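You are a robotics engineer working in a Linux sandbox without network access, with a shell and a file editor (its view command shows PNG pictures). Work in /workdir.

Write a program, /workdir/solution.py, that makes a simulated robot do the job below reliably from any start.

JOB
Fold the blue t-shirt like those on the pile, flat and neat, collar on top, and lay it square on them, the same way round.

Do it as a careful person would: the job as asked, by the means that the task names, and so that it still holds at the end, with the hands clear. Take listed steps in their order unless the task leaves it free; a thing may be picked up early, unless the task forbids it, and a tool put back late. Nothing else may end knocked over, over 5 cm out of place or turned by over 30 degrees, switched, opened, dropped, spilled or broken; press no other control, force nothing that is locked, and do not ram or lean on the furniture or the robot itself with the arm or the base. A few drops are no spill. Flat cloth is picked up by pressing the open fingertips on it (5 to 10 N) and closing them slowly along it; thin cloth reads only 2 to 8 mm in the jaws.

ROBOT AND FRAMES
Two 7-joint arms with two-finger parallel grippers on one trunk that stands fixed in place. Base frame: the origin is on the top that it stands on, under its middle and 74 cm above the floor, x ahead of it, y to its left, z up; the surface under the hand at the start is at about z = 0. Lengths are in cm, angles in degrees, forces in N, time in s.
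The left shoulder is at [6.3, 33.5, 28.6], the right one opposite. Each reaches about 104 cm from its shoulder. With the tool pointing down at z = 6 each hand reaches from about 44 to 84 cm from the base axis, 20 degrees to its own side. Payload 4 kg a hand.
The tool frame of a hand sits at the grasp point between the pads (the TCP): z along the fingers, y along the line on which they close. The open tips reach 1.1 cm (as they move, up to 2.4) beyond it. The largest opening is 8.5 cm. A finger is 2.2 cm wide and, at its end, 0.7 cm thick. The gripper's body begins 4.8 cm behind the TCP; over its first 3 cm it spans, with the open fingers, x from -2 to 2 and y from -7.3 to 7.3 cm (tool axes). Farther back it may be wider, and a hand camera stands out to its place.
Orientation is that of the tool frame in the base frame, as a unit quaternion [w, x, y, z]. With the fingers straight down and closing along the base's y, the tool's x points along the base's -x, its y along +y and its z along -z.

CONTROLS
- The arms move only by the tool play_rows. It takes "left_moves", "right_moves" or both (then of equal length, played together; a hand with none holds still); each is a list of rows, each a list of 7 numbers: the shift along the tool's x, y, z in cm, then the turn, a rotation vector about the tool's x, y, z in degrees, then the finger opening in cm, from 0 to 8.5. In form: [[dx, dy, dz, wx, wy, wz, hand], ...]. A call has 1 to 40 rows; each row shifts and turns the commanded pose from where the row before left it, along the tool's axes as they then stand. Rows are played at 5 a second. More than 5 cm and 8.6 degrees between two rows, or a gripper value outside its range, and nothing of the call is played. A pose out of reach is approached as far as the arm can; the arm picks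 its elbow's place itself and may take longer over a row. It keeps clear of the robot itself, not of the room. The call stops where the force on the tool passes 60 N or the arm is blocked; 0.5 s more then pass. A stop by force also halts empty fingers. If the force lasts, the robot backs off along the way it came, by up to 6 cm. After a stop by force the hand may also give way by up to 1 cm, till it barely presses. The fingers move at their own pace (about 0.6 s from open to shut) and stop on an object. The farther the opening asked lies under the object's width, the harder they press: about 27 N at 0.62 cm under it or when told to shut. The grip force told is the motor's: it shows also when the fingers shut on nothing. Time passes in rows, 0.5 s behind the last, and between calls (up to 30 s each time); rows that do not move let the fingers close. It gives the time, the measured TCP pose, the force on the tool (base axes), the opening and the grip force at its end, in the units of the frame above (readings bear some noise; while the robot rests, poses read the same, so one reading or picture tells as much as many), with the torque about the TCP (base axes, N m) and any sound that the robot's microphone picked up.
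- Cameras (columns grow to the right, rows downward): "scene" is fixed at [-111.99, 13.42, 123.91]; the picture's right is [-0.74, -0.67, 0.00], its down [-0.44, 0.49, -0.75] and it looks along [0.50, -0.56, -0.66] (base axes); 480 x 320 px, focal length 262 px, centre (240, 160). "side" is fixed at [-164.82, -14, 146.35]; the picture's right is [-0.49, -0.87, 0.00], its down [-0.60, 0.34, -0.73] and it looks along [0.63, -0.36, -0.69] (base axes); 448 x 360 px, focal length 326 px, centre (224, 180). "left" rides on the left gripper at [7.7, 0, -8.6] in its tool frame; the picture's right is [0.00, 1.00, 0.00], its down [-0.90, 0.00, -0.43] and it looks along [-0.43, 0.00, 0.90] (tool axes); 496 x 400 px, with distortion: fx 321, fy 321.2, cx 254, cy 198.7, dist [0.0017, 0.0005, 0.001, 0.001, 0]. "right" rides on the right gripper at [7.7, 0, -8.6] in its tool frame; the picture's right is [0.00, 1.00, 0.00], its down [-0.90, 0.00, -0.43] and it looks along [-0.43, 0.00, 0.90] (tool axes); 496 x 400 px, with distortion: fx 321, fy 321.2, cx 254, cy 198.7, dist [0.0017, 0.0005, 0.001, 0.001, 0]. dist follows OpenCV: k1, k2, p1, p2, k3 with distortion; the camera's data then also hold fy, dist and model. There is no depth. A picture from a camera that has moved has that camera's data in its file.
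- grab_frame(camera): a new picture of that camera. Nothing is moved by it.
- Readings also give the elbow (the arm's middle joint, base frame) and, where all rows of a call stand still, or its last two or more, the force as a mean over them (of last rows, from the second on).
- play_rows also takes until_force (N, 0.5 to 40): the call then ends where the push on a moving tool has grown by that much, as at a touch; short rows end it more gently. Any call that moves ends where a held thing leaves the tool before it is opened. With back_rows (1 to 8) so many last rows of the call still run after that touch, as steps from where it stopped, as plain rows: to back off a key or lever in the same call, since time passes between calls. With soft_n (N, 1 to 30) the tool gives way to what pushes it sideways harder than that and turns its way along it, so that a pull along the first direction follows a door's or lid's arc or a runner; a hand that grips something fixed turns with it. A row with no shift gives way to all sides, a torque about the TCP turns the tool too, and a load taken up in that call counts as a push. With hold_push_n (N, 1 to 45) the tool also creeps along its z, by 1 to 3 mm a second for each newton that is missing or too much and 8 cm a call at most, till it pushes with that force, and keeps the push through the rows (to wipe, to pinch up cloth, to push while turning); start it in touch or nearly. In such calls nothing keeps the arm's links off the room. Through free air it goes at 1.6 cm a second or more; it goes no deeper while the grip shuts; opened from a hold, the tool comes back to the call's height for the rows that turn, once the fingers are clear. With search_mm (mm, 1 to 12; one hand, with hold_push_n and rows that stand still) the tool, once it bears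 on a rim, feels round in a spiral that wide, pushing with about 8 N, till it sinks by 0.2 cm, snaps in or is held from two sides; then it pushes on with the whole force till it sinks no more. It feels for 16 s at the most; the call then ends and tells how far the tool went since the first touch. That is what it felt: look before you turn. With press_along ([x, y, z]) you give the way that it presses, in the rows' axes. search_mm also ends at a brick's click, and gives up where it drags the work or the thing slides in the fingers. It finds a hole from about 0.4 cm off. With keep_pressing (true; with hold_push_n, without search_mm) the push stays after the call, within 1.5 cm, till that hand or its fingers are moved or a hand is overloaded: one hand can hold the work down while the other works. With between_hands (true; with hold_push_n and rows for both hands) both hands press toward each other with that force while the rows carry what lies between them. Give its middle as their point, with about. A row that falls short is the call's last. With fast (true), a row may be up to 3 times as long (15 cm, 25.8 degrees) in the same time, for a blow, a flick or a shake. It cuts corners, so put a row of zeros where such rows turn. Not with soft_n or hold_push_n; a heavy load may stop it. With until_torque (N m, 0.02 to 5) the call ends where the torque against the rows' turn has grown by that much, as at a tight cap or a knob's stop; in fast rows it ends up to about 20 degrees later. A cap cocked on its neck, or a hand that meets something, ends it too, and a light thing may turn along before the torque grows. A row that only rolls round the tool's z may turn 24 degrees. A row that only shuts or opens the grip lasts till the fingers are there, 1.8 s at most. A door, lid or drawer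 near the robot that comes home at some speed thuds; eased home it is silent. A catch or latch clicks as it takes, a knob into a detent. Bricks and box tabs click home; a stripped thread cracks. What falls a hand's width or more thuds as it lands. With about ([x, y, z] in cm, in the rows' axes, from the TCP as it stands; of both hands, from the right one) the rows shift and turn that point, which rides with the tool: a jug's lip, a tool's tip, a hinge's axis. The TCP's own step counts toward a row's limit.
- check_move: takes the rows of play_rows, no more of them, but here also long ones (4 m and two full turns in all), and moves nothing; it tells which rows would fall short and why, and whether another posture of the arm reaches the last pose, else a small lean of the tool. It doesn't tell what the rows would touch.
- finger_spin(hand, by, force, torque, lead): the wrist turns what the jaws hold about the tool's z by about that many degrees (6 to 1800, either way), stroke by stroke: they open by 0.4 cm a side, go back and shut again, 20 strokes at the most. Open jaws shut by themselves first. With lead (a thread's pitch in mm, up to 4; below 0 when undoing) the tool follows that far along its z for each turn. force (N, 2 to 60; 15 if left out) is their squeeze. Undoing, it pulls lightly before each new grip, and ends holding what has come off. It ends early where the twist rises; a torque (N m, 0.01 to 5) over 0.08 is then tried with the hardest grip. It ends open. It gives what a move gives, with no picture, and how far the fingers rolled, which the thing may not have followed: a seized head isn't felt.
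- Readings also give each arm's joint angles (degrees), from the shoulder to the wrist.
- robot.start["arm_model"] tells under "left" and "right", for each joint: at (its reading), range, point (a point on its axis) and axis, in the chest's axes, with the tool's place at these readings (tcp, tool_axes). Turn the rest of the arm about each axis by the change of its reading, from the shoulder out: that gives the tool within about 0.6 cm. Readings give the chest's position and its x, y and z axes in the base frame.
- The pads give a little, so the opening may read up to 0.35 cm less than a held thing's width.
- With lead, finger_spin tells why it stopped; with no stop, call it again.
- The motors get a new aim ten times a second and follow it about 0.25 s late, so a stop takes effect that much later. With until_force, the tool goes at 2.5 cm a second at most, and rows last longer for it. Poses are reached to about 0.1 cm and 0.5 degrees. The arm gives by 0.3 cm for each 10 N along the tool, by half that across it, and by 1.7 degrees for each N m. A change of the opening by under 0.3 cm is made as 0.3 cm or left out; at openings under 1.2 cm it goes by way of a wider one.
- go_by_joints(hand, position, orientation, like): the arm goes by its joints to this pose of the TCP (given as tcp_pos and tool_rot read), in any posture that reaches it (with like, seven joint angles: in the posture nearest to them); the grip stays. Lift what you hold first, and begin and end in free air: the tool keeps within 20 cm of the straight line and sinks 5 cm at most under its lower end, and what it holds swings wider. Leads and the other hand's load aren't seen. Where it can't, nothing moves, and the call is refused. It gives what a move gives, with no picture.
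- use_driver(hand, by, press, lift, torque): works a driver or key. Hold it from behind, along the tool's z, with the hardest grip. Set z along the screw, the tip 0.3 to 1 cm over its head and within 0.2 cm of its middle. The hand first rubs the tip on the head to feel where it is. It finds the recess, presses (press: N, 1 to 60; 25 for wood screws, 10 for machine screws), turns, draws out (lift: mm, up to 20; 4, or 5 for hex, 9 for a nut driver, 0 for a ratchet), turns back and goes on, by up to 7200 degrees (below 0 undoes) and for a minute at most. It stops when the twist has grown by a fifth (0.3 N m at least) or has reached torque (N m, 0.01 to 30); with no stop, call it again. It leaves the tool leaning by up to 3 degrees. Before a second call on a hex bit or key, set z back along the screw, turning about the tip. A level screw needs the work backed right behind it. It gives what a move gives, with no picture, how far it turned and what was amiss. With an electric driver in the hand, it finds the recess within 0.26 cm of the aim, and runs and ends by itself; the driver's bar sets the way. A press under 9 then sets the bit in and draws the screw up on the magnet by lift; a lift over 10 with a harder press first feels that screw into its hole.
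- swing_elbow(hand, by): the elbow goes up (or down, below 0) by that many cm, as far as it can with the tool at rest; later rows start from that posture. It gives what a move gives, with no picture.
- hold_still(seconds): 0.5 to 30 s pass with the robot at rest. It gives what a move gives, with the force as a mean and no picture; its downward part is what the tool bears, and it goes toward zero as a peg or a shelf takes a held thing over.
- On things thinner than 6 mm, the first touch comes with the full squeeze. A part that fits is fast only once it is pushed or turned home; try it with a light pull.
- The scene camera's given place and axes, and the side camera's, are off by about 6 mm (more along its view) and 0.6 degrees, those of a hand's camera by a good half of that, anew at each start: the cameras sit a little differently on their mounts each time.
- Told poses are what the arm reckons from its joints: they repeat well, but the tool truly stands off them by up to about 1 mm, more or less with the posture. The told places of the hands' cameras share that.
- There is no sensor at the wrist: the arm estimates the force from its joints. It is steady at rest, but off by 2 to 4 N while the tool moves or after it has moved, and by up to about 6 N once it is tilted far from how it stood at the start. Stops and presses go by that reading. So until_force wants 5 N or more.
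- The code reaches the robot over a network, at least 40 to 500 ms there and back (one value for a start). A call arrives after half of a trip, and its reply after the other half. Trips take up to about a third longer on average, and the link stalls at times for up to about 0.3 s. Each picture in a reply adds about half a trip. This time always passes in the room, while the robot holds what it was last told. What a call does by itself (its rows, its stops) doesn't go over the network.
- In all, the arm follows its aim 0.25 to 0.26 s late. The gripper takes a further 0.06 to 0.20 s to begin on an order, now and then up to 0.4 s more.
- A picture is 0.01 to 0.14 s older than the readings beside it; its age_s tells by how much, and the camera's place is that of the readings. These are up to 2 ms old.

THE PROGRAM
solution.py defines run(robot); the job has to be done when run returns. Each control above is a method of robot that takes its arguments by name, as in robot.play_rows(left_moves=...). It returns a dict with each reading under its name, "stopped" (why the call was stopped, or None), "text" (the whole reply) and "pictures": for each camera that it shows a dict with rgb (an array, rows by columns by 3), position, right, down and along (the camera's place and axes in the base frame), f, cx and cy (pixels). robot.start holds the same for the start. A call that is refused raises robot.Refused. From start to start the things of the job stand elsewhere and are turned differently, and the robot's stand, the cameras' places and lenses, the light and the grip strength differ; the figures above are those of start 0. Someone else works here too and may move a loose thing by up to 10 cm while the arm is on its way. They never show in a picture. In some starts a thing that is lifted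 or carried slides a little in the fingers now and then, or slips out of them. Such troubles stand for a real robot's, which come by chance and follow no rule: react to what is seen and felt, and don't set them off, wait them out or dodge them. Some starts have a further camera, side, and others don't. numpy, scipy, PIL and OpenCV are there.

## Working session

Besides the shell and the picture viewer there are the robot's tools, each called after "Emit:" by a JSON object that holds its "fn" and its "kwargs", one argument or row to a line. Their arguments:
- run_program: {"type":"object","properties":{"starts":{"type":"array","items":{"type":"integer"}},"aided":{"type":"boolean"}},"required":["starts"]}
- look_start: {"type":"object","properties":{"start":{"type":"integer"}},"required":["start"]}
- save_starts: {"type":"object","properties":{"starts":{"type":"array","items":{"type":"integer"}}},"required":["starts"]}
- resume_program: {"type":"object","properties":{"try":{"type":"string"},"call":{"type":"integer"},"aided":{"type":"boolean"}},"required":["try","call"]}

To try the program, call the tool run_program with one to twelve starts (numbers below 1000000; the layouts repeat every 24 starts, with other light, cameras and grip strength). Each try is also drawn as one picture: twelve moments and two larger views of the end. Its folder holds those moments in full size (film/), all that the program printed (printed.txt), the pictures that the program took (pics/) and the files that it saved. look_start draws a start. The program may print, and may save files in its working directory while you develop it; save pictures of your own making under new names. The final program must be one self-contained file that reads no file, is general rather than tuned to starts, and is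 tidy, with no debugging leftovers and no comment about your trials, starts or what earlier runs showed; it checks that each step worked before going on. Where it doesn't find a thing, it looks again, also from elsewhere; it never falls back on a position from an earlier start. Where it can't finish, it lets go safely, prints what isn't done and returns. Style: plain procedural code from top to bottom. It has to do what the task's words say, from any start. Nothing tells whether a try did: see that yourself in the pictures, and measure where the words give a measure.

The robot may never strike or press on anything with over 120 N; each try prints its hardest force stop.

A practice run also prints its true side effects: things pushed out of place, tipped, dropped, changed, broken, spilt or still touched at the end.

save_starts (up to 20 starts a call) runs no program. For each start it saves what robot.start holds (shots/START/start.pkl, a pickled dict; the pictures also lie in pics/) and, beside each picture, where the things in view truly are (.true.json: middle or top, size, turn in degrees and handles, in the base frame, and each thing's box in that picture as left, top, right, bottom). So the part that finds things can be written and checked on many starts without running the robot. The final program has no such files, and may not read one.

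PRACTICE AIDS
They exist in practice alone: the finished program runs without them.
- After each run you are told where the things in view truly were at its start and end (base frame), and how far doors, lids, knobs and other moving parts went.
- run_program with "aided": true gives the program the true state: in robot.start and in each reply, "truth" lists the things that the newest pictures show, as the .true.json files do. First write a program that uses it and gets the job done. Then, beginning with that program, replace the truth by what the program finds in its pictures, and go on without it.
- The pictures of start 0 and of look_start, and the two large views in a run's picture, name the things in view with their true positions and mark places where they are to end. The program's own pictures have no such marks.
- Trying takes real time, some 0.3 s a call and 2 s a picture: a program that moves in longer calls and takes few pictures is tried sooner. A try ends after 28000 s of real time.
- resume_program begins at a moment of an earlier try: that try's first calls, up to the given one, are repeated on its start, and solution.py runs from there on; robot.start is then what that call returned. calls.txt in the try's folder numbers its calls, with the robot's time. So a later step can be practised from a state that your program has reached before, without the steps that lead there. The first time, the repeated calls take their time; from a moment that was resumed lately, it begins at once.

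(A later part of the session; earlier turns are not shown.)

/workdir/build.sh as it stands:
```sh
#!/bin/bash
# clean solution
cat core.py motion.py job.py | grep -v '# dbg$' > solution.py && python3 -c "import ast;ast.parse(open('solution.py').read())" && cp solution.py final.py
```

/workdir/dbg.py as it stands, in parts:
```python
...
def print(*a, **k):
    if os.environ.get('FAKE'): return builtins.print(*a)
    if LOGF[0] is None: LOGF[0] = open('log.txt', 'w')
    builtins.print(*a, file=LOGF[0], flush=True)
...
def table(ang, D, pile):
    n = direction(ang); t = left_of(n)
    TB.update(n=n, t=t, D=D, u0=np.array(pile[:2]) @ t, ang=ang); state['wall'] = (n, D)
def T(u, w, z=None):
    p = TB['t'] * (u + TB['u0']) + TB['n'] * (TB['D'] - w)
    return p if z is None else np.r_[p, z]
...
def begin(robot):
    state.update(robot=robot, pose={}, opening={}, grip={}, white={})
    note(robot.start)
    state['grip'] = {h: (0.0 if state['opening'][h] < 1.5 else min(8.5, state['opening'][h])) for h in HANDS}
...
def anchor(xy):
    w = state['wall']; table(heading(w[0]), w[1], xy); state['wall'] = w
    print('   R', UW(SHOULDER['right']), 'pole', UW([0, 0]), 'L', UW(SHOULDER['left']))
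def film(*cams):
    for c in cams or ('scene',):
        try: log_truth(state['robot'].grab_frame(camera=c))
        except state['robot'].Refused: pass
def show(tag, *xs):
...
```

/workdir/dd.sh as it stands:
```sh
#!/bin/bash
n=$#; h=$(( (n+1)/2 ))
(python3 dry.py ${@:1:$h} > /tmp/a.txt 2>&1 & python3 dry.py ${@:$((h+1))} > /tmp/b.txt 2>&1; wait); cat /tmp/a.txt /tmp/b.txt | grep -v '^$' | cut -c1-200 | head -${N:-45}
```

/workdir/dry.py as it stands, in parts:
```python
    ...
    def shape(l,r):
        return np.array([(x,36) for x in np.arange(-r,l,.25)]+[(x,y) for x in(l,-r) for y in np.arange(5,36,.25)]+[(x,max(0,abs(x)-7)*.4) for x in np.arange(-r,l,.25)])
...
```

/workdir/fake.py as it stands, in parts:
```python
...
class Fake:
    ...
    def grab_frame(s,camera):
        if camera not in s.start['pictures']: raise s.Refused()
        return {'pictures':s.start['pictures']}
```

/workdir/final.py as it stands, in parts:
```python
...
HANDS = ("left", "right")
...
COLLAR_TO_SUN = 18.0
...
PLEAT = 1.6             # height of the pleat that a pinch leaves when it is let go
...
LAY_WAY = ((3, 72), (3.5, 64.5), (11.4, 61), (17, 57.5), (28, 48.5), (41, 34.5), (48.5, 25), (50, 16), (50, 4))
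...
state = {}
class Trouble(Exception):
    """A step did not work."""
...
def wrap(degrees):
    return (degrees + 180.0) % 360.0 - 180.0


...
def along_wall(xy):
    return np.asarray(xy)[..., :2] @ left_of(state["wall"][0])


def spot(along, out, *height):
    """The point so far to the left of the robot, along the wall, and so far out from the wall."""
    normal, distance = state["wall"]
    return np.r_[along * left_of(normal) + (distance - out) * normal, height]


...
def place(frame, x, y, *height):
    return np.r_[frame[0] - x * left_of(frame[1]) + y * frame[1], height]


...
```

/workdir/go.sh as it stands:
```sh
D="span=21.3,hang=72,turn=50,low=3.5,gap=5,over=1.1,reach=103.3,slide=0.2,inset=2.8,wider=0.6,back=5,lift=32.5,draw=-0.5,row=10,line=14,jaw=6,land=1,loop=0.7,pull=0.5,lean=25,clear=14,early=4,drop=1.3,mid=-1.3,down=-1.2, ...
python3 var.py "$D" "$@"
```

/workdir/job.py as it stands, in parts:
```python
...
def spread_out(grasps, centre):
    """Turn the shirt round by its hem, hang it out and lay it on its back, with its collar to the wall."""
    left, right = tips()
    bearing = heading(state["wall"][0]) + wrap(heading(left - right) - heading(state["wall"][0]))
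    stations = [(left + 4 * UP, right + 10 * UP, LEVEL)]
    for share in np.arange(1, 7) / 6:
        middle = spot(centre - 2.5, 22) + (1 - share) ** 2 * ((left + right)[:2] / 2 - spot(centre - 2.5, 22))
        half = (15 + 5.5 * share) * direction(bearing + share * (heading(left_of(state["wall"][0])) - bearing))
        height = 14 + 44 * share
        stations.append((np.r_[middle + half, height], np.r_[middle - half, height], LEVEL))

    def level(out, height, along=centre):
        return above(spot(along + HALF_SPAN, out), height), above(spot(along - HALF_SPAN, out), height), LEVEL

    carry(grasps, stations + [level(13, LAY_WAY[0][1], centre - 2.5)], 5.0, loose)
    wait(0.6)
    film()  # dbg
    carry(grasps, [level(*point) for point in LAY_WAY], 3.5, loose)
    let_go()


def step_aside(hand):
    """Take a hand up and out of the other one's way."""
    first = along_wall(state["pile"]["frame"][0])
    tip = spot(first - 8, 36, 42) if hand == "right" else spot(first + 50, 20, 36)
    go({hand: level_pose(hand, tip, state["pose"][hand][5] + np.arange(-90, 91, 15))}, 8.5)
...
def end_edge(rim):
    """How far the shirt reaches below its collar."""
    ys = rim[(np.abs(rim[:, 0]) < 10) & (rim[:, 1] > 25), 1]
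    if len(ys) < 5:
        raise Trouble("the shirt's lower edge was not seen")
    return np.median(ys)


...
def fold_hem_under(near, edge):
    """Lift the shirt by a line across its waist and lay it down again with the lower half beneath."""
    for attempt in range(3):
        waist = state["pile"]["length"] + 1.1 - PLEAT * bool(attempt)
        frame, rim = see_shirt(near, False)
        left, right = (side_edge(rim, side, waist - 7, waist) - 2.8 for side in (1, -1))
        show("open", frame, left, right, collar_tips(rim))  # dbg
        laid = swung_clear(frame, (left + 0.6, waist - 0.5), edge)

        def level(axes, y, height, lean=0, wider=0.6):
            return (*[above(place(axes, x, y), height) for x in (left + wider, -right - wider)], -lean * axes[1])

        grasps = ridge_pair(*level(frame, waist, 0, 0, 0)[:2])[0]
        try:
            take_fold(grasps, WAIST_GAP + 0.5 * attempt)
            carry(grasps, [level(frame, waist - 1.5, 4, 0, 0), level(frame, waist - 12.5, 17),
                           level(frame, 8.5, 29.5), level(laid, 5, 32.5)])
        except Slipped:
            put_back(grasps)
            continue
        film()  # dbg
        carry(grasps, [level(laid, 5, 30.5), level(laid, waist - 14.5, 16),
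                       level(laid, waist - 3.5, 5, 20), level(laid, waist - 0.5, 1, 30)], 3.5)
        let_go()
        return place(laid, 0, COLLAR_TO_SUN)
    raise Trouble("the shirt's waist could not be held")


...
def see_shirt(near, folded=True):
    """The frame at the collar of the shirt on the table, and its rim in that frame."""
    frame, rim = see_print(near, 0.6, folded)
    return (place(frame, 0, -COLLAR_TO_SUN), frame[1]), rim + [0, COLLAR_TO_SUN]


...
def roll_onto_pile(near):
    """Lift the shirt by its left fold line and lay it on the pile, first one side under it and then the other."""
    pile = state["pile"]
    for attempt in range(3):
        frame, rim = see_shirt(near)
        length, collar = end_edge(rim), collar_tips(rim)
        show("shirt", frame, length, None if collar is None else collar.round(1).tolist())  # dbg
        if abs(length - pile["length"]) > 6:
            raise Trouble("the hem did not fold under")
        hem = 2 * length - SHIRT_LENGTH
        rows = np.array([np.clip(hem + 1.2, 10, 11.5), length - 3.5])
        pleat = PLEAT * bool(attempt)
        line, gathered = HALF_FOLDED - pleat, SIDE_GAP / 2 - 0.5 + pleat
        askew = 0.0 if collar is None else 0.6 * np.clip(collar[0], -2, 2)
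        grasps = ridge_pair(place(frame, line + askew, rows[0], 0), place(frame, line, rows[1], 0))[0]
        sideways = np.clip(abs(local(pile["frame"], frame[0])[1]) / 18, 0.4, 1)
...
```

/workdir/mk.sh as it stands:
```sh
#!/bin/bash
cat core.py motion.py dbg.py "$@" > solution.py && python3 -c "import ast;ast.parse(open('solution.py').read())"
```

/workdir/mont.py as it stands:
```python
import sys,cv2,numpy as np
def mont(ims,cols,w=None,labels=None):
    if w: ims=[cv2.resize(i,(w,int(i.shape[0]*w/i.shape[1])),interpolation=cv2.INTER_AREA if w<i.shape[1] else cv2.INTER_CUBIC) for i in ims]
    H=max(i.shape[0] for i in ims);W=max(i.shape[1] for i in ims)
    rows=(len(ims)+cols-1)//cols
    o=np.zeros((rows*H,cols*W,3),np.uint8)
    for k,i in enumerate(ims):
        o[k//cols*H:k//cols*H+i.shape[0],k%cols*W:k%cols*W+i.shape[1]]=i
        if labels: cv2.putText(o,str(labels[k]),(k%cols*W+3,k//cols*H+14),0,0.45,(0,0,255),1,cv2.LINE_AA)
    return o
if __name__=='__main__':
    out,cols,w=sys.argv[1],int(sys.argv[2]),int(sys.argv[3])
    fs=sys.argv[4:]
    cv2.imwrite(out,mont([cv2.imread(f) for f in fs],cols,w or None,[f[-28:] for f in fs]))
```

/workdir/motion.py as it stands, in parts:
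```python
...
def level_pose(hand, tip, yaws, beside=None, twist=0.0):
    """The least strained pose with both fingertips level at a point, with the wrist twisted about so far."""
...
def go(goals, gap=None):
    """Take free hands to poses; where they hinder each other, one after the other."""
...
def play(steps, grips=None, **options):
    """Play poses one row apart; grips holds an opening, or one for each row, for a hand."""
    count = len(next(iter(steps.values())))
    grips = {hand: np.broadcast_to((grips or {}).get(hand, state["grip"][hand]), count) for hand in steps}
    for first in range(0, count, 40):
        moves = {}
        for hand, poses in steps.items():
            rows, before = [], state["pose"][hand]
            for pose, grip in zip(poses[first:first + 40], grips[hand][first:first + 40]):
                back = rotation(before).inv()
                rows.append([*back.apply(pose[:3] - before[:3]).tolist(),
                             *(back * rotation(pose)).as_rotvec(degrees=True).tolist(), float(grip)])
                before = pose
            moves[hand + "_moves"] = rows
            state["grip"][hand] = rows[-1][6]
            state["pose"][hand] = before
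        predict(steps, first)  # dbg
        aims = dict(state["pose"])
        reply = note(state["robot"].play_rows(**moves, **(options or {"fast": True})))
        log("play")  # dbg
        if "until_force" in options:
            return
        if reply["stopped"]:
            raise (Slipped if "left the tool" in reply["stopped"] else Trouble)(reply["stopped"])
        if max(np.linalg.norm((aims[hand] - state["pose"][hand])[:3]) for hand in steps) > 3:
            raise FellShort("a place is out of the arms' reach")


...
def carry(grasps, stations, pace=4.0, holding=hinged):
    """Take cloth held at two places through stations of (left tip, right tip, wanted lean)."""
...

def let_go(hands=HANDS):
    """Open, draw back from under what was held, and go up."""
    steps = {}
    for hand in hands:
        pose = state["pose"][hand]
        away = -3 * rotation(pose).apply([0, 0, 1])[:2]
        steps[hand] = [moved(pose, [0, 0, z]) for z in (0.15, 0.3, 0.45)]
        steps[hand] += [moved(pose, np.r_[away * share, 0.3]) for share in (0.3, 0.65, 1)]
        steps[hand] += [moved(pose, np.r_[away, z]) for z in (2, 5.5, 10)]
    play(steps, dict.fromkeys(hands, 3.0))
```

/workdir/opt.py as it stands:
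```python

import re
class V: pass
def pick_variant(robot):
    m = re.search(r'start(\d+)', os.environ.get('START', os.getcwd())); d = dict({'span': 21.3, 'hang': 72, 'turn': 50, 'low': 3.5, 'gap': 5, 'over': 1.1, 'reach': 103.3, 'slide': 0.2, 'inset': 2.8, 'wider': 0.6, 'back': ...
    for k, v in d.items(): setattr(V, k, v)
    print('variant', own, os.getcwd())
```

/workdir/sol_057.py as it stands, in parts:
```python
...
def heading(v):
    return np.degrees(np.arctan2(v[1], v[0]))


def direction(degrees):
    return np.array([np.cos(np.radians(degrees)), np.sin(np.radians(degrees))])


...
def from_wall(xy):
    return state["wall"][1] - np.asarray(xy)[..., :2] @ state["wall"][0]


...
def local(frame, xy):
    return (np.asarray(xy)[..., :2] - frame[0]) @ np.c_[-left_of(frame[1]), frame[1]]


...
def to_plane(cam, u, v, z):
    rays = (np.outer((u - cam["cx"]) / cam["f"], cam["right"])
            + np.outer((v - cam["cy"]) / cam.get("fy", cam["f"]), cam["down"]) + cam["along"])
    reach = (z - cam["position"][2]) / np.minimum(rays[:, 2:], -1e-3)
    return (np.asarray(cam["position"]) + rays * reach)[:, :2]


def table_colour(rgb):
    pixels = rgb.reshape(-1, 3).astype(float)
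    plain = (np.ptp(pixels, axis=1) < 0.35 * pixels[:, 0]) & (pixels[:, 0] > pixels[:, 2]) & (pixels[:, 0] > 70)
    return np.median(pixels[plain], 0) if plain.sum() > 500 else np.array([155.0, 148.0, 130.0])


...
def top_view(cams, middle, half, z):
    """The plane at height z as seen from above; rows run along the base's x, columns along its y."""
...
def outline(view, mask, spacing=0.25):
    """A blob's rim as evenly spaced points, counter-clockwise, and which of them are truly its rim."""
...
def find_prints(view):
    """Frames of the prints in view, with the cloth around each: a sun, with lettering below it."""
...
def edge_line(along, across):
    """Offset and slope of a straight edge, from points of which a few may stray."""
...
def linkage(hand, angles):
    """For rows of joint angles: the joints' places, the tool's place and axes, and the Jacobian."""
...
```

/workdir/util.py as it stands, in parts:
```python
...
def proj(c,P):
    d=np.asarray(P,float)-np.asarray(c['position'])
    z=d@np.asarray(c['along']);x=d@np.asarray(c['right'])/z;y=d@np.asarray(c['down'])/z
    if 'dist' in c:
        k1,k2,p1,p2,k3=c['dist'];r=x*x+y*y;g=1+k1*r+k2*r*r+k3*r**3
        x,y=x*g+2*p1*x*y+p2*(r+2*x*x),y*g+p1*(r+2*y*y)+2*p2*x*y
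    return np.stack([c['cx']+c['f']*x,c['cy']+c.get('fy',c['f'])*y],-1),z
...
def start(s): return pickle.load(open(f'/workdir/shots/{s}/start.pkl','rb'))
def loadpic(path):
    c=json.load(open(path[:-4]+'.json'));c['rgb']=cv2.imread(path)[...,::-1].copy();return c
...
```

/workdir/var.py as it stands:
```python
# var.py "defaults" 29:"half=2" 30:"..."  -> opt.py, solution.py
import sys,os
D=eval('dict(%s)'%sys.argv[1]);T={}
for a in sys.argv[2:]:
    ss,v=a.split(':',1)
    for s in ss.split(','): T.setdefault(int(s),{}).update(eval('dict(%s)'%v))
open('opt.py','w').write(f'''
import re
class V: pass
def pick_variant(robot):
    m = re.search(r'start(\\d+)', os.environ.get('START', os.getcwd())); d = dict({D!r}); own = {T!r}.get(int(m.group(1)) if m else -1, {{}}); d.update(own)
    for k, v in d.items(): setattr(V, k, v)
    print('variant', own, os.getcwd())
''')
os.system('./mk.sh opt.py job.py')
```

View /workdir/v/a.png

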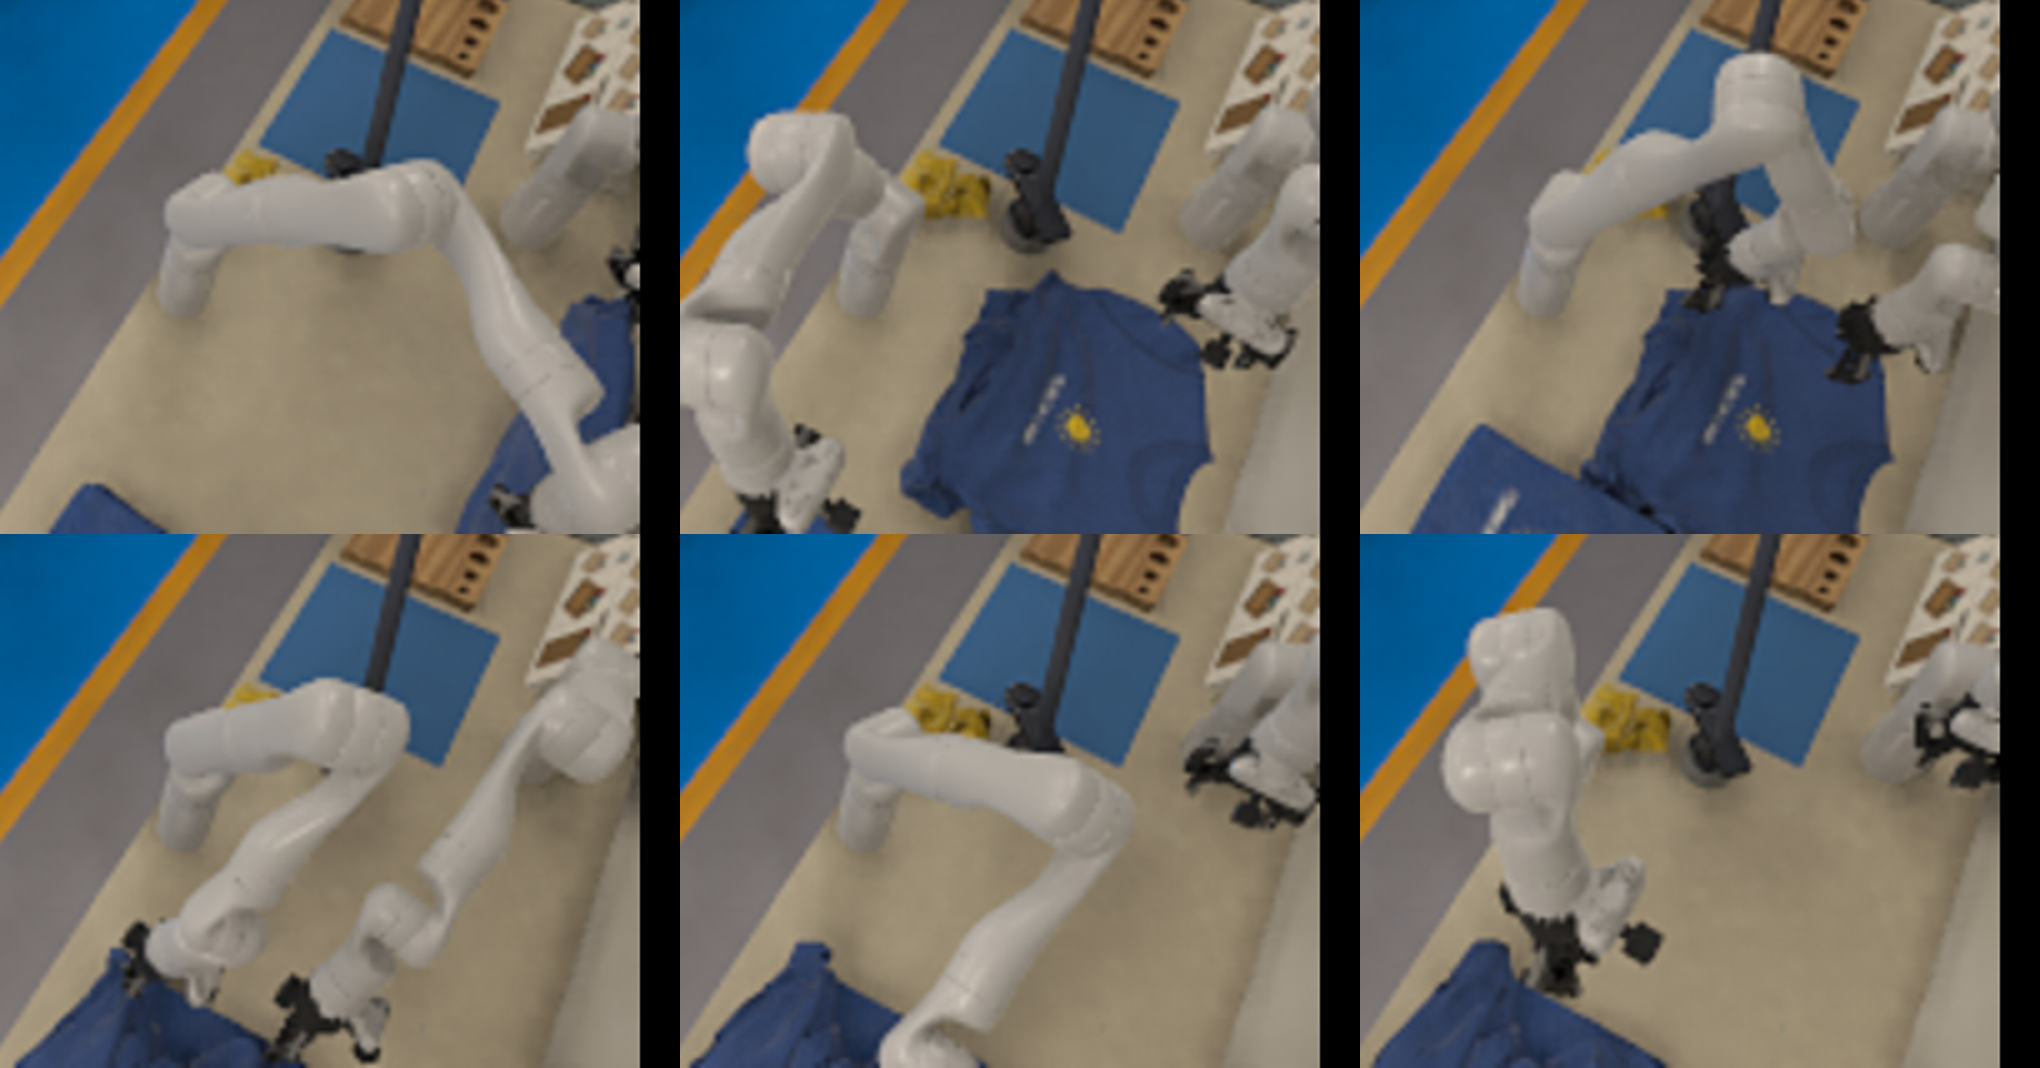

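```bash
cd /workdir && cat > solution.py <<'E'
def run(robot):
    s = robot.start
    print(s["stopped"], s["left_opening"], s["right_opening"], s["left_tcp_pos"], s["right_tcp_pos"], s["left_grip_force"])
    for c in ("scene", "side", "left", "right"):
        try:
            r = robot.grab_frame(camera=c)
        except robot.Refused:
            pass
E
```

```text
(no output)
```

Emit:
{"fn": "resume_program", "kwargs": {
  "try": "058_start61027",
  "call": 59,
  "aided": true
}}

```text
start 61027: the program ran to its end; ended at 140 s after 4 calls; force stops 0; side effects: uniform was pushed out of place; works tee is still touched; picture: runs/064_start61027/film.png
truly, at the start (base frame, cm): blue t-shirt middle [31.8, -23.2, 3.3], its own corners (two of the hem, then the upper outer ends) [[37.6, -44.2, 0.2], [11.5, -18.0, 0.2], [34.7, -10.5, 0.1], [41.6, -20.6, 0.1]], the middle of its top edge [34.9, -21.1, 7.3], 25% lying open; folded blue t-shirt middle [56.0, -54.7, 2.9], turned -45.0 degrees; folded blue t-shirt middle [56.9, -53.3, 0.9], turned -48.0 degrees
truly, at the end (base frame, cm): blue t-shirt middle [42.5, -42.1, 32.9], its own corners (two of the hem, then the upper outer ends) [[30.8, -51.8, 54.8], [34.4, -58.3, 17.4], [51.7, -38.1, 6.1], [45.1, -33.6, 35.0]], the middle of its top edge [47.4, -30.8, 36.3], 14% lying open
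None 0.44 0.6 [46.46, -34.49, 53.41] [31.21, -52.12, 53.86] 37.3
```

```bash
cd /workdir && python3 mont.py v/a.png 4 420 $(ls runs/064_start61027/pics/*.png | tail -n 4)
```

```text
(no output)
```

View /workdir/v/a.png

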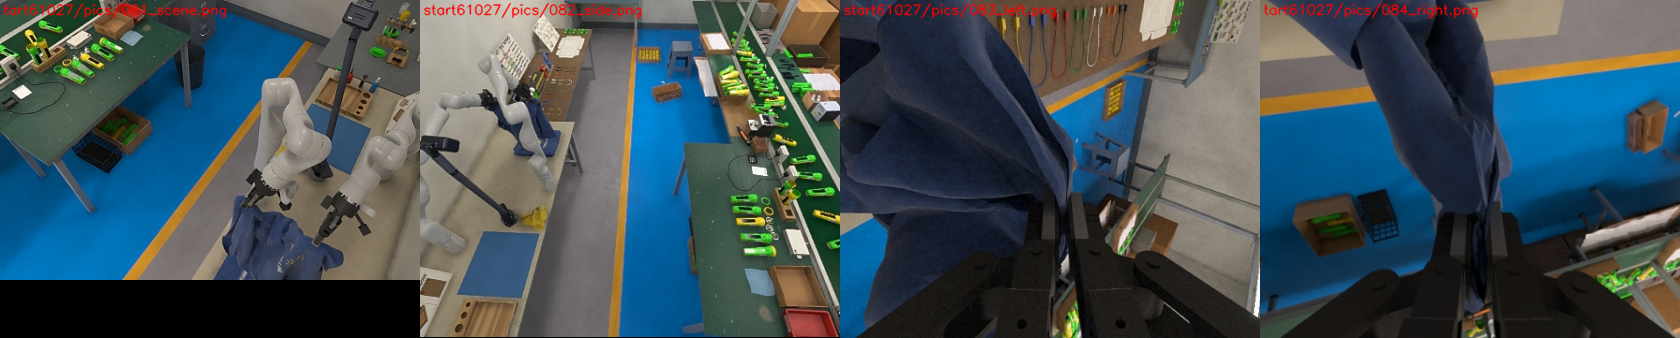

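```bash
cd /workdir && cat > wf.py <<'E'
import glob,sys,numpy as np,cv2
from util import loadpic
import sol_057 as S
def meas(f,ang):
    cam=loadpic(f);cam['position']=np.array(cam['position'])
    cam['rgb']=np.clip(cam['rgb']*(140/S.table_colour(loadpic(f[:f.rfind('/')]+'/000_left.png')['rgb'])),0,255).astype(np.uint8)
    cam['free']=np.ones(cam['rgb'].shape[:2],np.uint8)
    mid=S.to_plane(cam,np.array([250.]),np.array([130.]),0)[0]
    v=S.top_view([cam],mid,45,0.6)
    p=sorted(S.find_prints(v),key=lambda q:np.linalg.norm(q[0][0]-mid))
    if not p: return None
    frame,(rim,real)=p[0][0],S.outline(v,p[0][1])
    for _ in range(2):
        x,y=S.local(frame,rim[real]).T
        end=S.edge_line(*[a[(np.abs(x)<10)&(y>9)&(y<25)] for a in (x,y)])
        frame=frame[0],S.direction(S.heading(frame[1])+np.degrees(np.arctan(end[1] if end else 0)))
    r=S.local(frame,rim[real])+[0,18]
    x,y=r.T
    def e(a,b):
        s=y[(x>a)&(x<b)&(y>25)]
        return (np.median(s) if len(s) else np.nan)
    return [e(-10,10),e(10,18),e(-18,-10),y[np.abs(x)<12].max()]
rows=[]
for d in sorted(sum([glob.glob(f'runs/{r}_*') for r in sys.argv[1:]],[])):
    f=sorted(glob.glob(d+'/pics/*_left.png'))[-1]
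    m=meas(f,0)
    if m: rows.append((m,d[5:]))
rows.sort(key=lambda r:r[0][0])
for m,d in rows[:5]+rows[-10:]: print(d,np.round(m,1))
print(len(rows),np.nanpercentile([r[0] for r in rows],[5,50,95],axis=0).round(1))
E
python3 wf.py 046 047 048 053 055 057 058; ls -d runs/04[6-9]* runs/05[0-3]* | cut -c6-8 | sort | uniq -c | tr '\n' ' '
```

```text
057_start61015 [32.7 33.4 37.3 40.9]
047_start218 [34.2 34.3 34.3 34.3]
055_start60004 [34.3 34.7 34.5 35.1]
055_start60010 [34.5 37.9 34.8 37.6]
046_start200 [34.8 35.3 34.6 35.1]
057_start61014 [36.5 36.3 36.7 36.6]
057_start61016 [36.5 36.3 36.6 36.6]
055_start60019 [36.5 36.4 36.6 36.6]
048_start10010 [36.5 36.2 36.6 36.6]
057_start61010 [36.6 36.6 36.2 36.7]
046_start206 [36.7 36.6 36.2 36.8]
048_start1001 [36.7 36.3 36.5 36.7]
048_start12012 [36.8 36.6 37.  36.9]
046_start207 [37.  37.  37.  37.1]
058_start61027 [38.8 37.9 40.9 40.6]
75 [[34.7 35.  34.8 35.2]
 [36.  36.  36.  36.2]
 [36.7 36.6 37.1 38.5]]
     12 046      12 047      12 048       1 049       1 050       1 051       1 052      12 053 
```

```bash
cd /workdir && cp motion.py motion_057.py && python3 - <<'E'
s=open('motion.py').read()
s=s.replace("def let_go(hands=HANDS):","def let_go(hands=HANDS, gap=3.0):").replace("play(steps, dict.fromkeys(hands, 3.0))","play(steps, dict.fromkeys(hands, gap))")
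open('motion.py','w').write(s)
s=open('job.py').read()
s=s.replace('''    carry(grasps, [level(*point) for point in LAY_WAY], 3.5, loose)
    let_go()
''','''    carry(grasps, [level(*point) for point in LAY_WAY], 3.5, loose)
    let_go(gap=8.5)     # a corner that is twisted round a finger comes off as it opens wide
''')
s=s.replace('''    for attempt in range(3):
        waist = state["pile"]["length"] + 1.1 - PLEAT * bool(attempt)
''','''    for attempt in range(3):
        if state.get("skip") and not attempt: continue  # dbg
        waist = state["pile"]["length"] + 1.1 - PLEAT * bool(attempt)
''')
s=s.replace('''        let_go()
        return place(laid, 0, COLLAR_TO_SUN)
    raise Trouble("the shirt's waist could not be held")
''','''        let_go()
        near = place(laid, 0, COLLAR_TO_SUN)
        if end_edge(see_shirt(near, False)[1]) < state["pile"]["length"] + 2.4:
            return near
        show("too long")  # dbg
    raise Trouble("the hem did not fold under")
''')
open('job.py','w').write(s)
E
cat > e_rel.py <<'E'

def locate_wall():
    state['wall'] = (direction(45), 45.0)
    state['grip'] = {h: (0.0 if state['opening'][h] < 1.5 else min(8.5, state['opening'][h])) for h in HANDS}
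    if state['opening']['left'] < 1:
        let_go(gap=8.5); anchor(np.array([56.0, -54.7])); film()
        see_shirt(np.array([38., -8.]), False); raise Trouble('done')
    state['skip'] = 1
    step_aside('right'); step_aside('left')
    return []
def step_aside(hand):
    first = along_wall(state["pile"]["frame"][0]) if state.get('pile') else along_wall(np.array([56.0, -54.7]))
    tip = spot(first - 8, 36, 42) if hand == "right" else spot(first + 50, 20, 36)
    go({hand: level_pose(hand, tip, state["pose"][hand][5] + np.arange(-90, 91, 15))}, 8.5)
state['pile'] = {'frame': (np.array([69.0, -41.5]), -direction(45))}
def spread_shirt(cams, wanted): return np.array([38., -8.])
E
bash go.sh; ./mk.sh opt.py job.py e_rel.py
```

```text
(no output)
```

Emit:
{"fn": "resume_program", "kwargs": {
  "try": "058_start61027",
  "call": 27,
  "aided": true
}}

```text
start 61027: the program ran to its end; ended at 75 s after 6 calls; force stops 0; side effects: none; picture: runs/065_start61027/film.png
truly, at the start (base frame, cm): blue t-shirt middle [31.8, -23.2, 3.3], its own corners (two of the hem, then the upper outer ends) [[37.6, -44.2, 0.2], [11.5, -18.0, 0.2], [34.7, -10.5, 0.1], [41.6, -20.6, 0.1]], the middle of its top edge [34.9, -21.1, 7.3], 25% lying open; folded blue t-shirt middle [56.0, -54.7, 2.9], turned -45.0 degrees; folded blue t-shirt middle [56.9, -53.3, 0.9], turned -48.0 degrees
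truly, at the end (base frame, cm): blue t-shirt middle [30.8, -15.5, 0.9], its own corners (two of the hem, then the upper outer ends) [[4.6, -11.4, 2.7], [37.3, -42.0, 0.6], [55.7, -22.5, 0.1], [22.7, 4.7, 0.2]], the middle of its top edge [49.7, 5.1, 0.2], 66% lying open
EXC Trouble('done')
```

Emit:
{"fn": "resume_program", "kwargs": {
  "try": "058_start61027",
  "call": 39,
  "aided": true
}}

```text
start 61027: the program ran to its end; ended at 149 s after 26 calls; force stops 0; side effects: none; picture: runs/066_start61027/film.png
truly, at the start (base frame, cm): blue t-shirt middle [31.8, -23.2, 3.3], its own corners (two of the hem, then the upper outer ends) [[37.6, -44.2, 0.2], [11.5, -18.0, 0.2], [34.7, -10.5, 0.1], [41.6, -20.6, 0.1]], the middle of its top edge [34.9, -21.1, 7.3], 25% lying open; folded blue t-shirt middle [56.0, -54.7, 2.9], turned -45.0 degrees; folded blue t-shirt middle [56.9, -53.3, 0.9], turned -48.0 degrees
truly, at the end (base frame, cm): blue t-shirt middle [32.5, -9.9, 1.2], its own corners (two of the hem, then the upper outer ends) [[32.6, -0.8, 0.2], [32.7, -39.1, 1.3], [56.4, -19.8, 0.1], [21.2, 13.1, 0.4]], the middle of its top edge [47.4, 6.4, 0.2], 51% lying open
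EXC Trouble('stopped in row 6 (left hand): the arm was blocked (upper arm on something outside); the commanded pose is now the measured one')
```

```bash
cd /workdir && grep -vE '^\s+J' runs/066_start61027/log.txt | cut -c1-250 | tail -42; python3 mont.py v/a.png 3 500 $(ls runs/065_start61027/pics/*_left.png | tail -n 1) $(ls runs/066_start61027/pics/*_left.png | tail -n 2)
```

```text
   * swung 1.45 1.45
[208s t=119.0] play  l:[68.5, 39.3, 11.2] [-6, 7, 132] F[1, -1, 1] o5.52 r:[26.8, 41.8, 11.4] [-6, 7, 132] F[-1, -1, -2] o5.52
[209s t=120.2] swing left  l:[68.5, 39.3, 11.2] [-6, 7, 132] F[0, -2, 0] o5.52 r:[26.9, 41.8, 11.4] [-6, 7, 132] F[-1, -1, -2] o5.52 left hand out of reach, approached as far as the arm can: row 1
[210s t=121.2] swing right  l:[68.5, 39.3, 11.2] [-6, 7, 132] F[0, -2, 0] o5.52 r:[26.9, 41.8, 11.4] [-6, 7, 132] F[-1, -1, -2] o5.52 right hand out of reach, approached as far as the arm can: row 1
[229s t=124.5] play  l:[68.5, 39.4, 3.0] [-6, 7, 132] F[3, 2, 10] o0.72 r:[27.1, 41.7, 3.0] [-6, 7, 132] F[0, 2, 11] o0.76
[239s t=125.6] wait  l:[68.5, 39.4, 3.0] [-6, 7, 132] F[3, 2, 10] o0.72 r:[27.1, 41.7, 3.0] [-6, 7, 132] F[0, 2, 11] o0.76
[275s t=130.9] play  l:[67.7, 8.7, 34.2] [-6, 7, 129] F[0, 0, 0] o0.44 r:[25.1, 13.2, 34.2] [-1, 11, 130] F[-1, -2, -2] o0.72
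   own [[55.4, 15.0, 7.9], [23.2, 14.2, 36.7], [24.1, 12.8, 7.5], [72.6, 10.0, 9.8]] neck [49.1, 7.2, 0.2] open 0.14 top 36.8
[316s t=136.5] play  l:[70.6, 38.1, 3.4] [-6, 7, 130] F[3, 0, 4] o0.44 r:[28.0, 42.6, 3.5] [3, 15, 130] F[-1, -1, 0] o0.72
[331s t=139.1] play  l:[70.1, 38.2, 13.4] [-5, 7, 130] F[1, 0, 0] o3.04 r:[27.5, 43.3, 13.4] [3, 15, 131] F[0, -2, -2] o3.0
[335s t=141.4] play  l:[70.1, 38.2, 13.3] [-6, 7, 130] F[1, 0, 0] o3.04 r:[-7.2, 36.2, 44.0] [21, -8, 161] F[-1, 0, 0] o8.52
[336s t=142.8] posture  l:[70.1, 38.2, 13.3] [-6, 7, 130] F[1, 0, 1] o3.04 r:[-7.2, 36.2, 44.0] [21, -8, 161] F[-1, -1, -1] o8.52
[338s t=146.0] play stopped in row 6 (left hand): the arm was blocked (upper arm on something outside); the commanded pose is now the measured one l:[57.8, 27.3, 37.2] [-5, -10, 66] F[1, -1, -1] o8.48 r:[-7.2, 36.2, 44.1] [21, -8, 161] F[-1, 0, 0] o8
Traceback (most recent call last):
  File "solution.py", line 1513, in run
    fold_onto_pile()
    ~~~~~~~~~~~~~~^^
  File "solution.py", line 1488, in fold_onto_pile
    near = fold_hem_under(spread_shirt(cams, edge + 26), edge if left > PILE_PLAY else -np.inf)
  File "solution.py", line 1293, in fold_hem_under
    if end_edge(see_shirt(near, False)[1]) < state["pile"]["length"] + 2.4:
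                ~~~~~~~~~^^^^^^^^^^^^^
  File "solution.py", line 1344, in see_shirt
    frame, rim = see_print(near, 0.6, folded)
                 ~~~~~~~~~^^^^^^^^^^^^^^^^^^^
  File "solution.py", line 1326, in see_print
    view = overview(near - out * state["wall"][0], z, height)
  File "solution.py", line 1215, in overview
    go({hand: view_pose(hand, near, height, yaws, state["pose"][other(hand)])}, 8.5)
    ~~^^^^^^^^^^^^^^^^^^^^^^^^^^^^^^^^^^^^^^^^^^^^^^^^^^^^^^^^^^^^^^^^^^^^^^^^^^^^^^
  File "solution.py", line 643, in go
    travel(plan(arcs({hand: goals[hand] for hand in group})), grips, 10.0)
    ~~~~~~^^^^^^^^^^^^^^^^^^^^^^^^^^^^^^^^^^^^^^^^^^^^^^^^^^^^^^^^^^^^^^^^
  File "solution.py", line 701, in travel
    play({hand: poses[:count] for hand, poses in steps.items()}, grips)
    ~~~~^^^^^^^^^^^^^^^^^^^^^^^^^^^^^^^^^^^^^^^^^^^^^^^^^^^^^^^^^^^^^^^
  File "solution.py", line 690, in play
    raise (Slipped if "left the tool" in reply["stopped"] else Trouble)(reply["stopped"])
<run_path>.Trouble: stopped in row 6 (left hand): the arm was blocked (upper arm on something outside); the commanded pose is now the measured one

The job is not done: stopped in row 6 (left hand): the arm was blocked (upper arm on something outside); the commanded pose is now the measured one
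[340s t=149.4] play  l:[58.0, 26.7, 47.2] [-5, -10, 66] F[1, 0, 0] o3.04 r:[-6.1, 36.7, 52.9] [21, -8, 161] F[0, -1, -2] o3.0 right hand out of reach, approached as far as the arm can: row 9 (row 9: joint 4 at its end (1 is at the shoulder); short by
```

View /workdir/v/a.png

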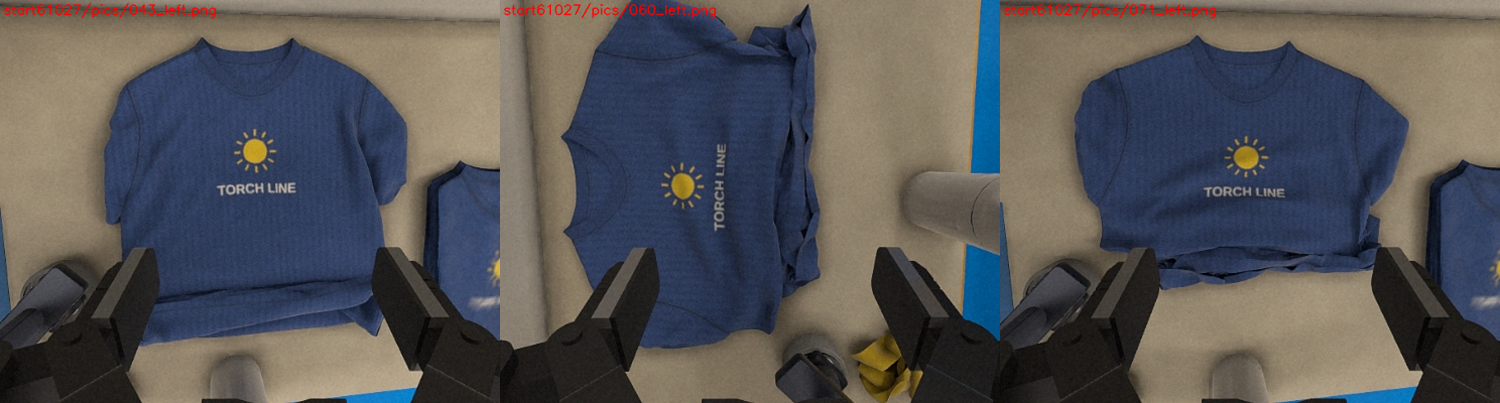

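```bash
cd /workdir && grep -n -B8 -A1 'was blocked' runs/066_start61027/log.txt | head -12 | cut -c1-420; grep -l 'blocked' runs/0[3-6]*/log.txt runs/0[3-6]*/printed.txt
```

```text
43-[316s t=136.5] play  l:[70.6, 38.1, 3.4] [-6, 7, 130] F[3, 0, 4] o0.44 r:[28.0, 42.6, 3.5] [3, 15, 130] F[-1, -1, 0] o0.72
44-      J [64, 39, -22, 118, 16, 34, -45] dE8 c0 [-13, 33, 5, 133, -51, 23, 16] dE1 c0 lerr0 w14 rerr1 w41
45-[331s t=139.1] play  l:[70.1, 38.2, 13.4] [-5, 7, 130] F[1, 0, 0] o3.04 r:[27.5, 43.3, 13.4] [3, 15, 131] F[0, -2, -2] o3.0
46-      J [58, 27, -27, 113, 9, 51, -40] dE7 c0 [-4, 17, 18, 128, -31, 42, -4] dE3 c0 lerr0 w21 rerr0 w52
47-[335s t=141.4] play  l:[70.1, 38.2, 13.3] [-6, 7, 130] F[1, 0, 0] o3.04 r:[-7.2, 36.2, 44.0] [21, -8, 161] F[-1, 0, 0] o8.52
48-      J [58, 27, -27, 113, 9, 51, -40] dE7 c0 [-11, 32, 20, 43, -13, 84, 6] dE3 c0 rerr1 w52
49-[336s t=142.8] posture  l:[70.1, 38.2, 13.3] [-6, 7, 130] F[1, 0, 1] o3.04 r:[-7.2, 36.2, 44.0] [21, -8, 161] F[-1, -1, -1] o8.52
50-      J [66, 25, -17, 113, 4, 51, -34] dE5 c0 [-11, 32, 20, 44, -13, 83, 6] dE3 c0
51:[338s t=146.0] play stopped in row 6 (left hand): the arm was blocked (upper arm on something outside); the commanded pose is now the measured one l:[57.8, 27.3, 37.2] [-5, -10, 66] F[1, -1, -1] o8.48 r:[-7.2, 36.2, 44.1] [21, -8, 161] F[-1, 0, 0] o8.52
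52-      J [2, 20, -70, 85, 11, 80, 44] dE11 c0 [-11, 32, 20, 44, -13, 83, 6] dE3 c0 lerr45 w13
--
70-  File "solution.py", line 643, in go
runs/031_start18/log.txt
runs/040_start70/log.txt
runs/051_start2002/log.txt
runs/066_start61027/log.txt
runs/031_start18/printed.txt
runs/040_start70/printed.txt
runs/051_start2002/printed.txt
runs/066_start61027/printed.txt
```

```bash
cd /workdir && cat > t11.py <<'E'
import numpy as np,pickle,glob
import sol_057 as S
class R: pass
r=R();r.start=pickle.load(open('shots/19/start.pkl','rb'));S.state.update(robot=r,wall=(S.direction(45),45.0))
for q in ([66,25,-17,113,4,51,-34],[2,20,-70,85,11,80,44]):
    p,tcp,_,_=S.linkage('left',np.array([q],float))
    print([ (round(float(S.along_wall(x)),1),round(float(S.from_wall(x)),1),round(x[2],1)) for x in p[0]], S.from_wall(tcp))
E
python3 t11.py; for f in runs/031_start18 runs/040_start70 runs/051_start2002; do grep -m1 -A1 'blocked' $f/log.txt | cut -c1-330; done; grep -ho 'lerr[0-9]* w[0-9]*' runs/04[2-5]*/log.txt runs/05[4-9]*/log.txt | awk '{w=substr($2,2)+0; if(w<16) c[w]++} END{for(k in c) print k,c[k]}' | sort -n | tr '\n' ';'
```

```text
[(19.1, 17.4, np.float64(15.8)), (18.9, 16.9, np.float64(28.6)), (10.4, 19.5, np.float64(47.7)), (2.4, 23.2, np.float64(66.8)), (-7.5, 33.7, np.float64(51.8)), (-12.7, 38.7, np.float64(44.1)), (-10.2, 38.3, np.float64(27.5))] [37.91135563]
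[(19.1, 17.4, np.float64(15.8)), (19.4, 17.0, np.float64(28.6)), (14.6, 11.6, np.float64(48.4)), (9.6, 7.3, np.float64(68.3)), (-8.8, 17.1, np.float64(67.8)), (-18.2, 21.9, np.float64(67.5)), (-19.3, 24.9, np.float64(51.0))] [27.4836822]
[90s t=27.5] play stopped in row 3 (left hand): the arm was blocked (upper arm on something outside); the commanded pose is now the measured one l:[40.0, 28.5, 18.6] [15, -46, -20] Fz-28.8 o0.32 r:[-2.9, 44.4, 43.1] [5, -19, 105] Fz1.6 o0.0
      J [19, 35, -39, 118, 1, -10, 156] dE12 c0 [-2, 30, 31, 50, -1, 90, -47] dE5 c0 lerr4 w4
[1260s t=173.6] play stopped in row 3 (right hand): the arm was blocked (hand on the other arm); the commanded pose is now the measured one l:[31.1, 48.4, 16.2] [30, -9, 233] F[2, 2, -2] o2.99 r:[23.0, 48.7, 11.6] [-2, 1, 140] F[0, 1, -1] o4.0
      J [84, 58, 8, 48, 24, 63, -143] dE1 c93 [-38, 23, -27, 123, 16, 39, -39] dE6 c87 rerr33 w64
[8s t=229.1] play stopped in row 12 (left hand): the arm was blocked (arm near the other arm); the commanded pose is now the measured one l:[20.9, 23.2, 14.3] [54, 3, 183] F[0, 2, 2] o5.0 r:[18.6, 40.6, 36.7] [-1, -15, 183] F[0, 0, 1] o5.04 right hand out of reach, approached as far as the arm can: row 12 (row 12: the arm would 
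      J [82, 86, 47, 2, 6, 87, -84] dE1 c49 [-11, -17, -7, 111, 13, 86, 6] dE2 c15 rerr44 w41
10 1;11 33;12 66;13 70;14 79;15 94;
```

```bash
cd /workdir && cp job_057.py job.py && python3 - <<'E'
s=open('job.py').read()
s=s.replace('''    carry(grasps, [level(*point) for point in LAY_WAY], 3.5, loose)
    let_go()
''','''    carry(grasps, [level(*point) for point in LAY_WAY], 3.5, loose)
    let_go(gap=8.5)     # a corner that is twisted round a finger comes off as it opens wide
''')
s=s.replace('''        if abs(length - pile["length"]) > 6:''','''        if not -6 < length - pile["length"] < 3:''')
open('job.py','w').write(s)
s=open('motion.py').read()
s=s.replace('''        if reply["stopped"]:
            raise (Slipped if "left the tool" in reply["stopped"] else Trouble)(reply["stopped"])
''','''        why = reply["stopped"]
        if why:
            raise (Slipped if "left the tool" in why else FellShort if "arm on something" in why else Trouble)(why)
''')
open('motion.py','w').write(s)
E
diff job_057.py job.py; diff motion_057.py motion.py; tail -4 runs/066_start61027/calls.txt
cat > e_rel.py <<'E'

@guarded
def run(robot):
    begin(robot); table(45, 45, np.array([56.0, -54.7]))
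    state['pose']['left'][5] = 130 + wrap(state['pose']['left'][5] - 130); state['pose']['right'][5] = 161 + wrap(state['pose']['right'][5] - 161)
    state['pile'] = {'frame': (np.array([69.0, -41.5]), -direction(45))}
    show('shirt', see_shirt(T(48, 24.5), False)[0])
E
bash go.sh; ./mk.sh opt.py job.py e_rel.py
```

```text
255c255
<     let_go()
---
>     let_go(gap=8.5)     # a corner that is twisted round a finger comes off as it opens wide
475c475
<         if abs(length - pile["length"]) > 6:
---
>         if not -6 < length - pile["length"] < 3:
366,367c366,368
<         if reply["stopped"]:
<             raise (Slipped if "left the tool" in reply["stopped"] else Trouble)(reply["stopped"])
---
>         why = reply["stopped"]
>         if why:
>             raise (Slipped if "left the tool" in why else FellShort if "arm on something" in why else Trouble)(why)
510c511
< def let_go(hands=HANDS):
---
> def let_go(hands=HANDS, gap=3.0):
519c520
<     play(steps, dict.fromkeys(hands, 3.0))
---
>     play(steps, dict.fromkeys(hands, gap))
62 141.4 s play_rows
63 142.8 s go_by_joints
64 146.0 s play_rows
65 149.4 s play_rows
```

Emit:
{"fn": "resume_program", "kwargs": {
  "try": "066_start61027",
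  "call": 62,
  "aided": true
}}

```text
start 61027: the program ran to its end; ended at 151 s after 7 calls; force stops 0; side effects: none; picture: runs/067_start61027/film.png
truly, at the start (base frame, cm): blue t-shirt middle [31.8, -23.2, 3.3], its own corners (two of the hem, then the upper outer ends) [[37.6, -44.2, 0.2], [11.5, -18.0, 0.2], [34.7, -10.5, 0.1], [41.6, -20.6, 0.1]], the middle of its top edge [34.9, -21.1, 7.3], 25% lying open; folded blue t-shirt middle [56.0, -54.7, 2.9], turned -45.0 degrees; folded blue t-shirt middle [56.9, -53.3, 0.9], turned -48.0 degrees
truly, at the end (base frame, cm): blue t-shirt middle [32.5, -9.9, 1.2], its own corners (two of the hem, then the upper outer ends) [[32.6, -0.8, 0.2], [32.7, -39.1, 1.3], [56.4, -19.8, 0.1], [21.2, 13.1, 0.4]], the middle of its top edge [47.4, 6.4, 0.2], 51% lying open; folded blue t-shirt middle [56.0, -54.7, 2.9], turned -45.0 degrees; folded blue t-shirt middle [56.9, -53.3, 0.9], turned -48.0 degrees
```

```bash
cd /workdir && cut -c1-330 runs/067_start61027/log.txt | head -40
```

```text
[147s t=142.5] play  l:[70.2, 38.2, 13.3] [-6, 7, 130] F[1, 0, 0] o3.04 r:[-7.1, 36.4, 44.2] [21, -8, 161] F[-1, -1, -1] o8.52
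      J [58, 27, -27, 112, 9, 51, -40] dE7 c0 [-11, 32, 20, 44, -13, 83, 6] dE3 c0 rerr0 w52
[148s t=143.9] posture  l:[70.2, 38.2, 13.3] [-6, 7, 130] F[1, -1, 1] o3.04 r:[-7.1, 36.4, 44.1] [21, -8, 161] F[-1, -1, -1] o8.52
      J [66, 26, -17, 113, 4, 51, -34] dE5 c0 [-11, 32, 20, 44, -13, 83, 6] dE3 c0
[150s t=146.2] play stopped in row 6 (left hand): the arm was blocked (upper arm on something outside); the commanded pose is now the measured one l:[57.6, 27.9, 37.0] [-5, -10, 67] F[0, 0, 0] o8.48 r:[-7.1, 36.4, 44.1] [21, -8, 161] F[-1, -1, -1] o8.52
      J [2, 22, -73, 84, 14, 80, 39] dE13 c0 [-11, 32, 20, 44, -13, 83, 6] dE3 c0 lerr48 w13
[151s t=147.8] swing left  l:[57.6, 27.8, 36.9] [-5, -10, 67] F[1, -1, -1] o8.48 r:[-7.1, 36.4, 44.1] [21, -8, 161] F[-1, -1, -1] o8.52 left hand out of reach, approached as far as the arm can: row 1
      J [13, 15, -51, 85, 2, 79, 50] dE7 c0 [-11, 32, 20, 44, -13, 83, 6] dE3 c0
[152s t=149.7] posture  l:[57.6, 27.8, 36.8] [-5, -10, 67] F[-1, 0, 0] o8.48 r:[-7.1, 36.4, 44.1] [21, -8, 161] F[-1, -1, -1] o8.52
      J [29, 11, -28, 85, -5, 79, 57] dE4 c0 [-11, 32, 20, 44, -13, 83, 6] dE3 c0
[153s t=150.9] play  l:[54.0, 22.3, 45.2] [-5, -16, 45] F[0, 0, -1] o8.48 r:[-7.1, 36.4, 44.2] [21, -8, 161] F[-1, -1, -1] o8.52
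      J [10, 16, -44, 68, -3, 91, 82] dE6 c0 [-11, 32, 20, 44, -13, 83, 6] dE3 c0 lerr16 w13
   cam 1
   * shirt ('F', [49.3, 6.6], -3.7)
```

```bash
cd /workdir && python3 - <<'E'
s=open('motion.py').read()
s=s.replace('''        if why:
            raise (Slipped''','''        if why:
            print("A move was", why)
            raise (Slipped''')
open('motion.py','w').write(s)
E
bash go.sh; ./dd.sh 1 7 19 | tail -4; ./build.sh && grep -nE 'dbg|V\.|show\(|film\(|anchor|truth|guarded|open\(' solution.py; awk 'length>120' solution.py; md5sum solution.py; cp solution.py sol_068.py; cp job.py job_068.py; cp motion.py motion_068.py; diff sol_057.py solution.py; python3 -c "print(62016%24)"
```

```text
===== 19 B
* shift 10.0 * centre 44.0 * wait 15 
   !! fold_onto_pile>spread_shirt>spread_out>carry {'rmast': 0.6} * swung 6.0 
 sim t 217 postures 2 cpu 25
87957593571118cdf1978e5a392e9f07  solution.py
682,683c682,685
<         if reply["stopped"]:
<             raise (Slipped if "left the tool" in reply["stopped"] else Trouble)(reply["stopped"])
---
>         why = reply["stopped"]
>         if why:
>             print("A move was", why)
>             raise (Slipped if "left the tool" in why else FellShort if "arm on something" in why else Trouble)(why)
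824c826
< def let_go(hands=HANDS):
---
> def let_go(hands=HANDS, gap=3.0):
833c835
<     play(steps, dict.fromkeys(hands, 3.0))
---
>     play(steps, dict.fromkeys(hands, gap))
1079c1081
<     let_go()
---
>     let_go(gap=8.5)     # a corner that is twisted round a finger comes off as it opens wide
1294c1296
<         if abs(length - pile["length"]) > 6:
---
>         if not -6 < length - pile["length"] < 3:
0
```

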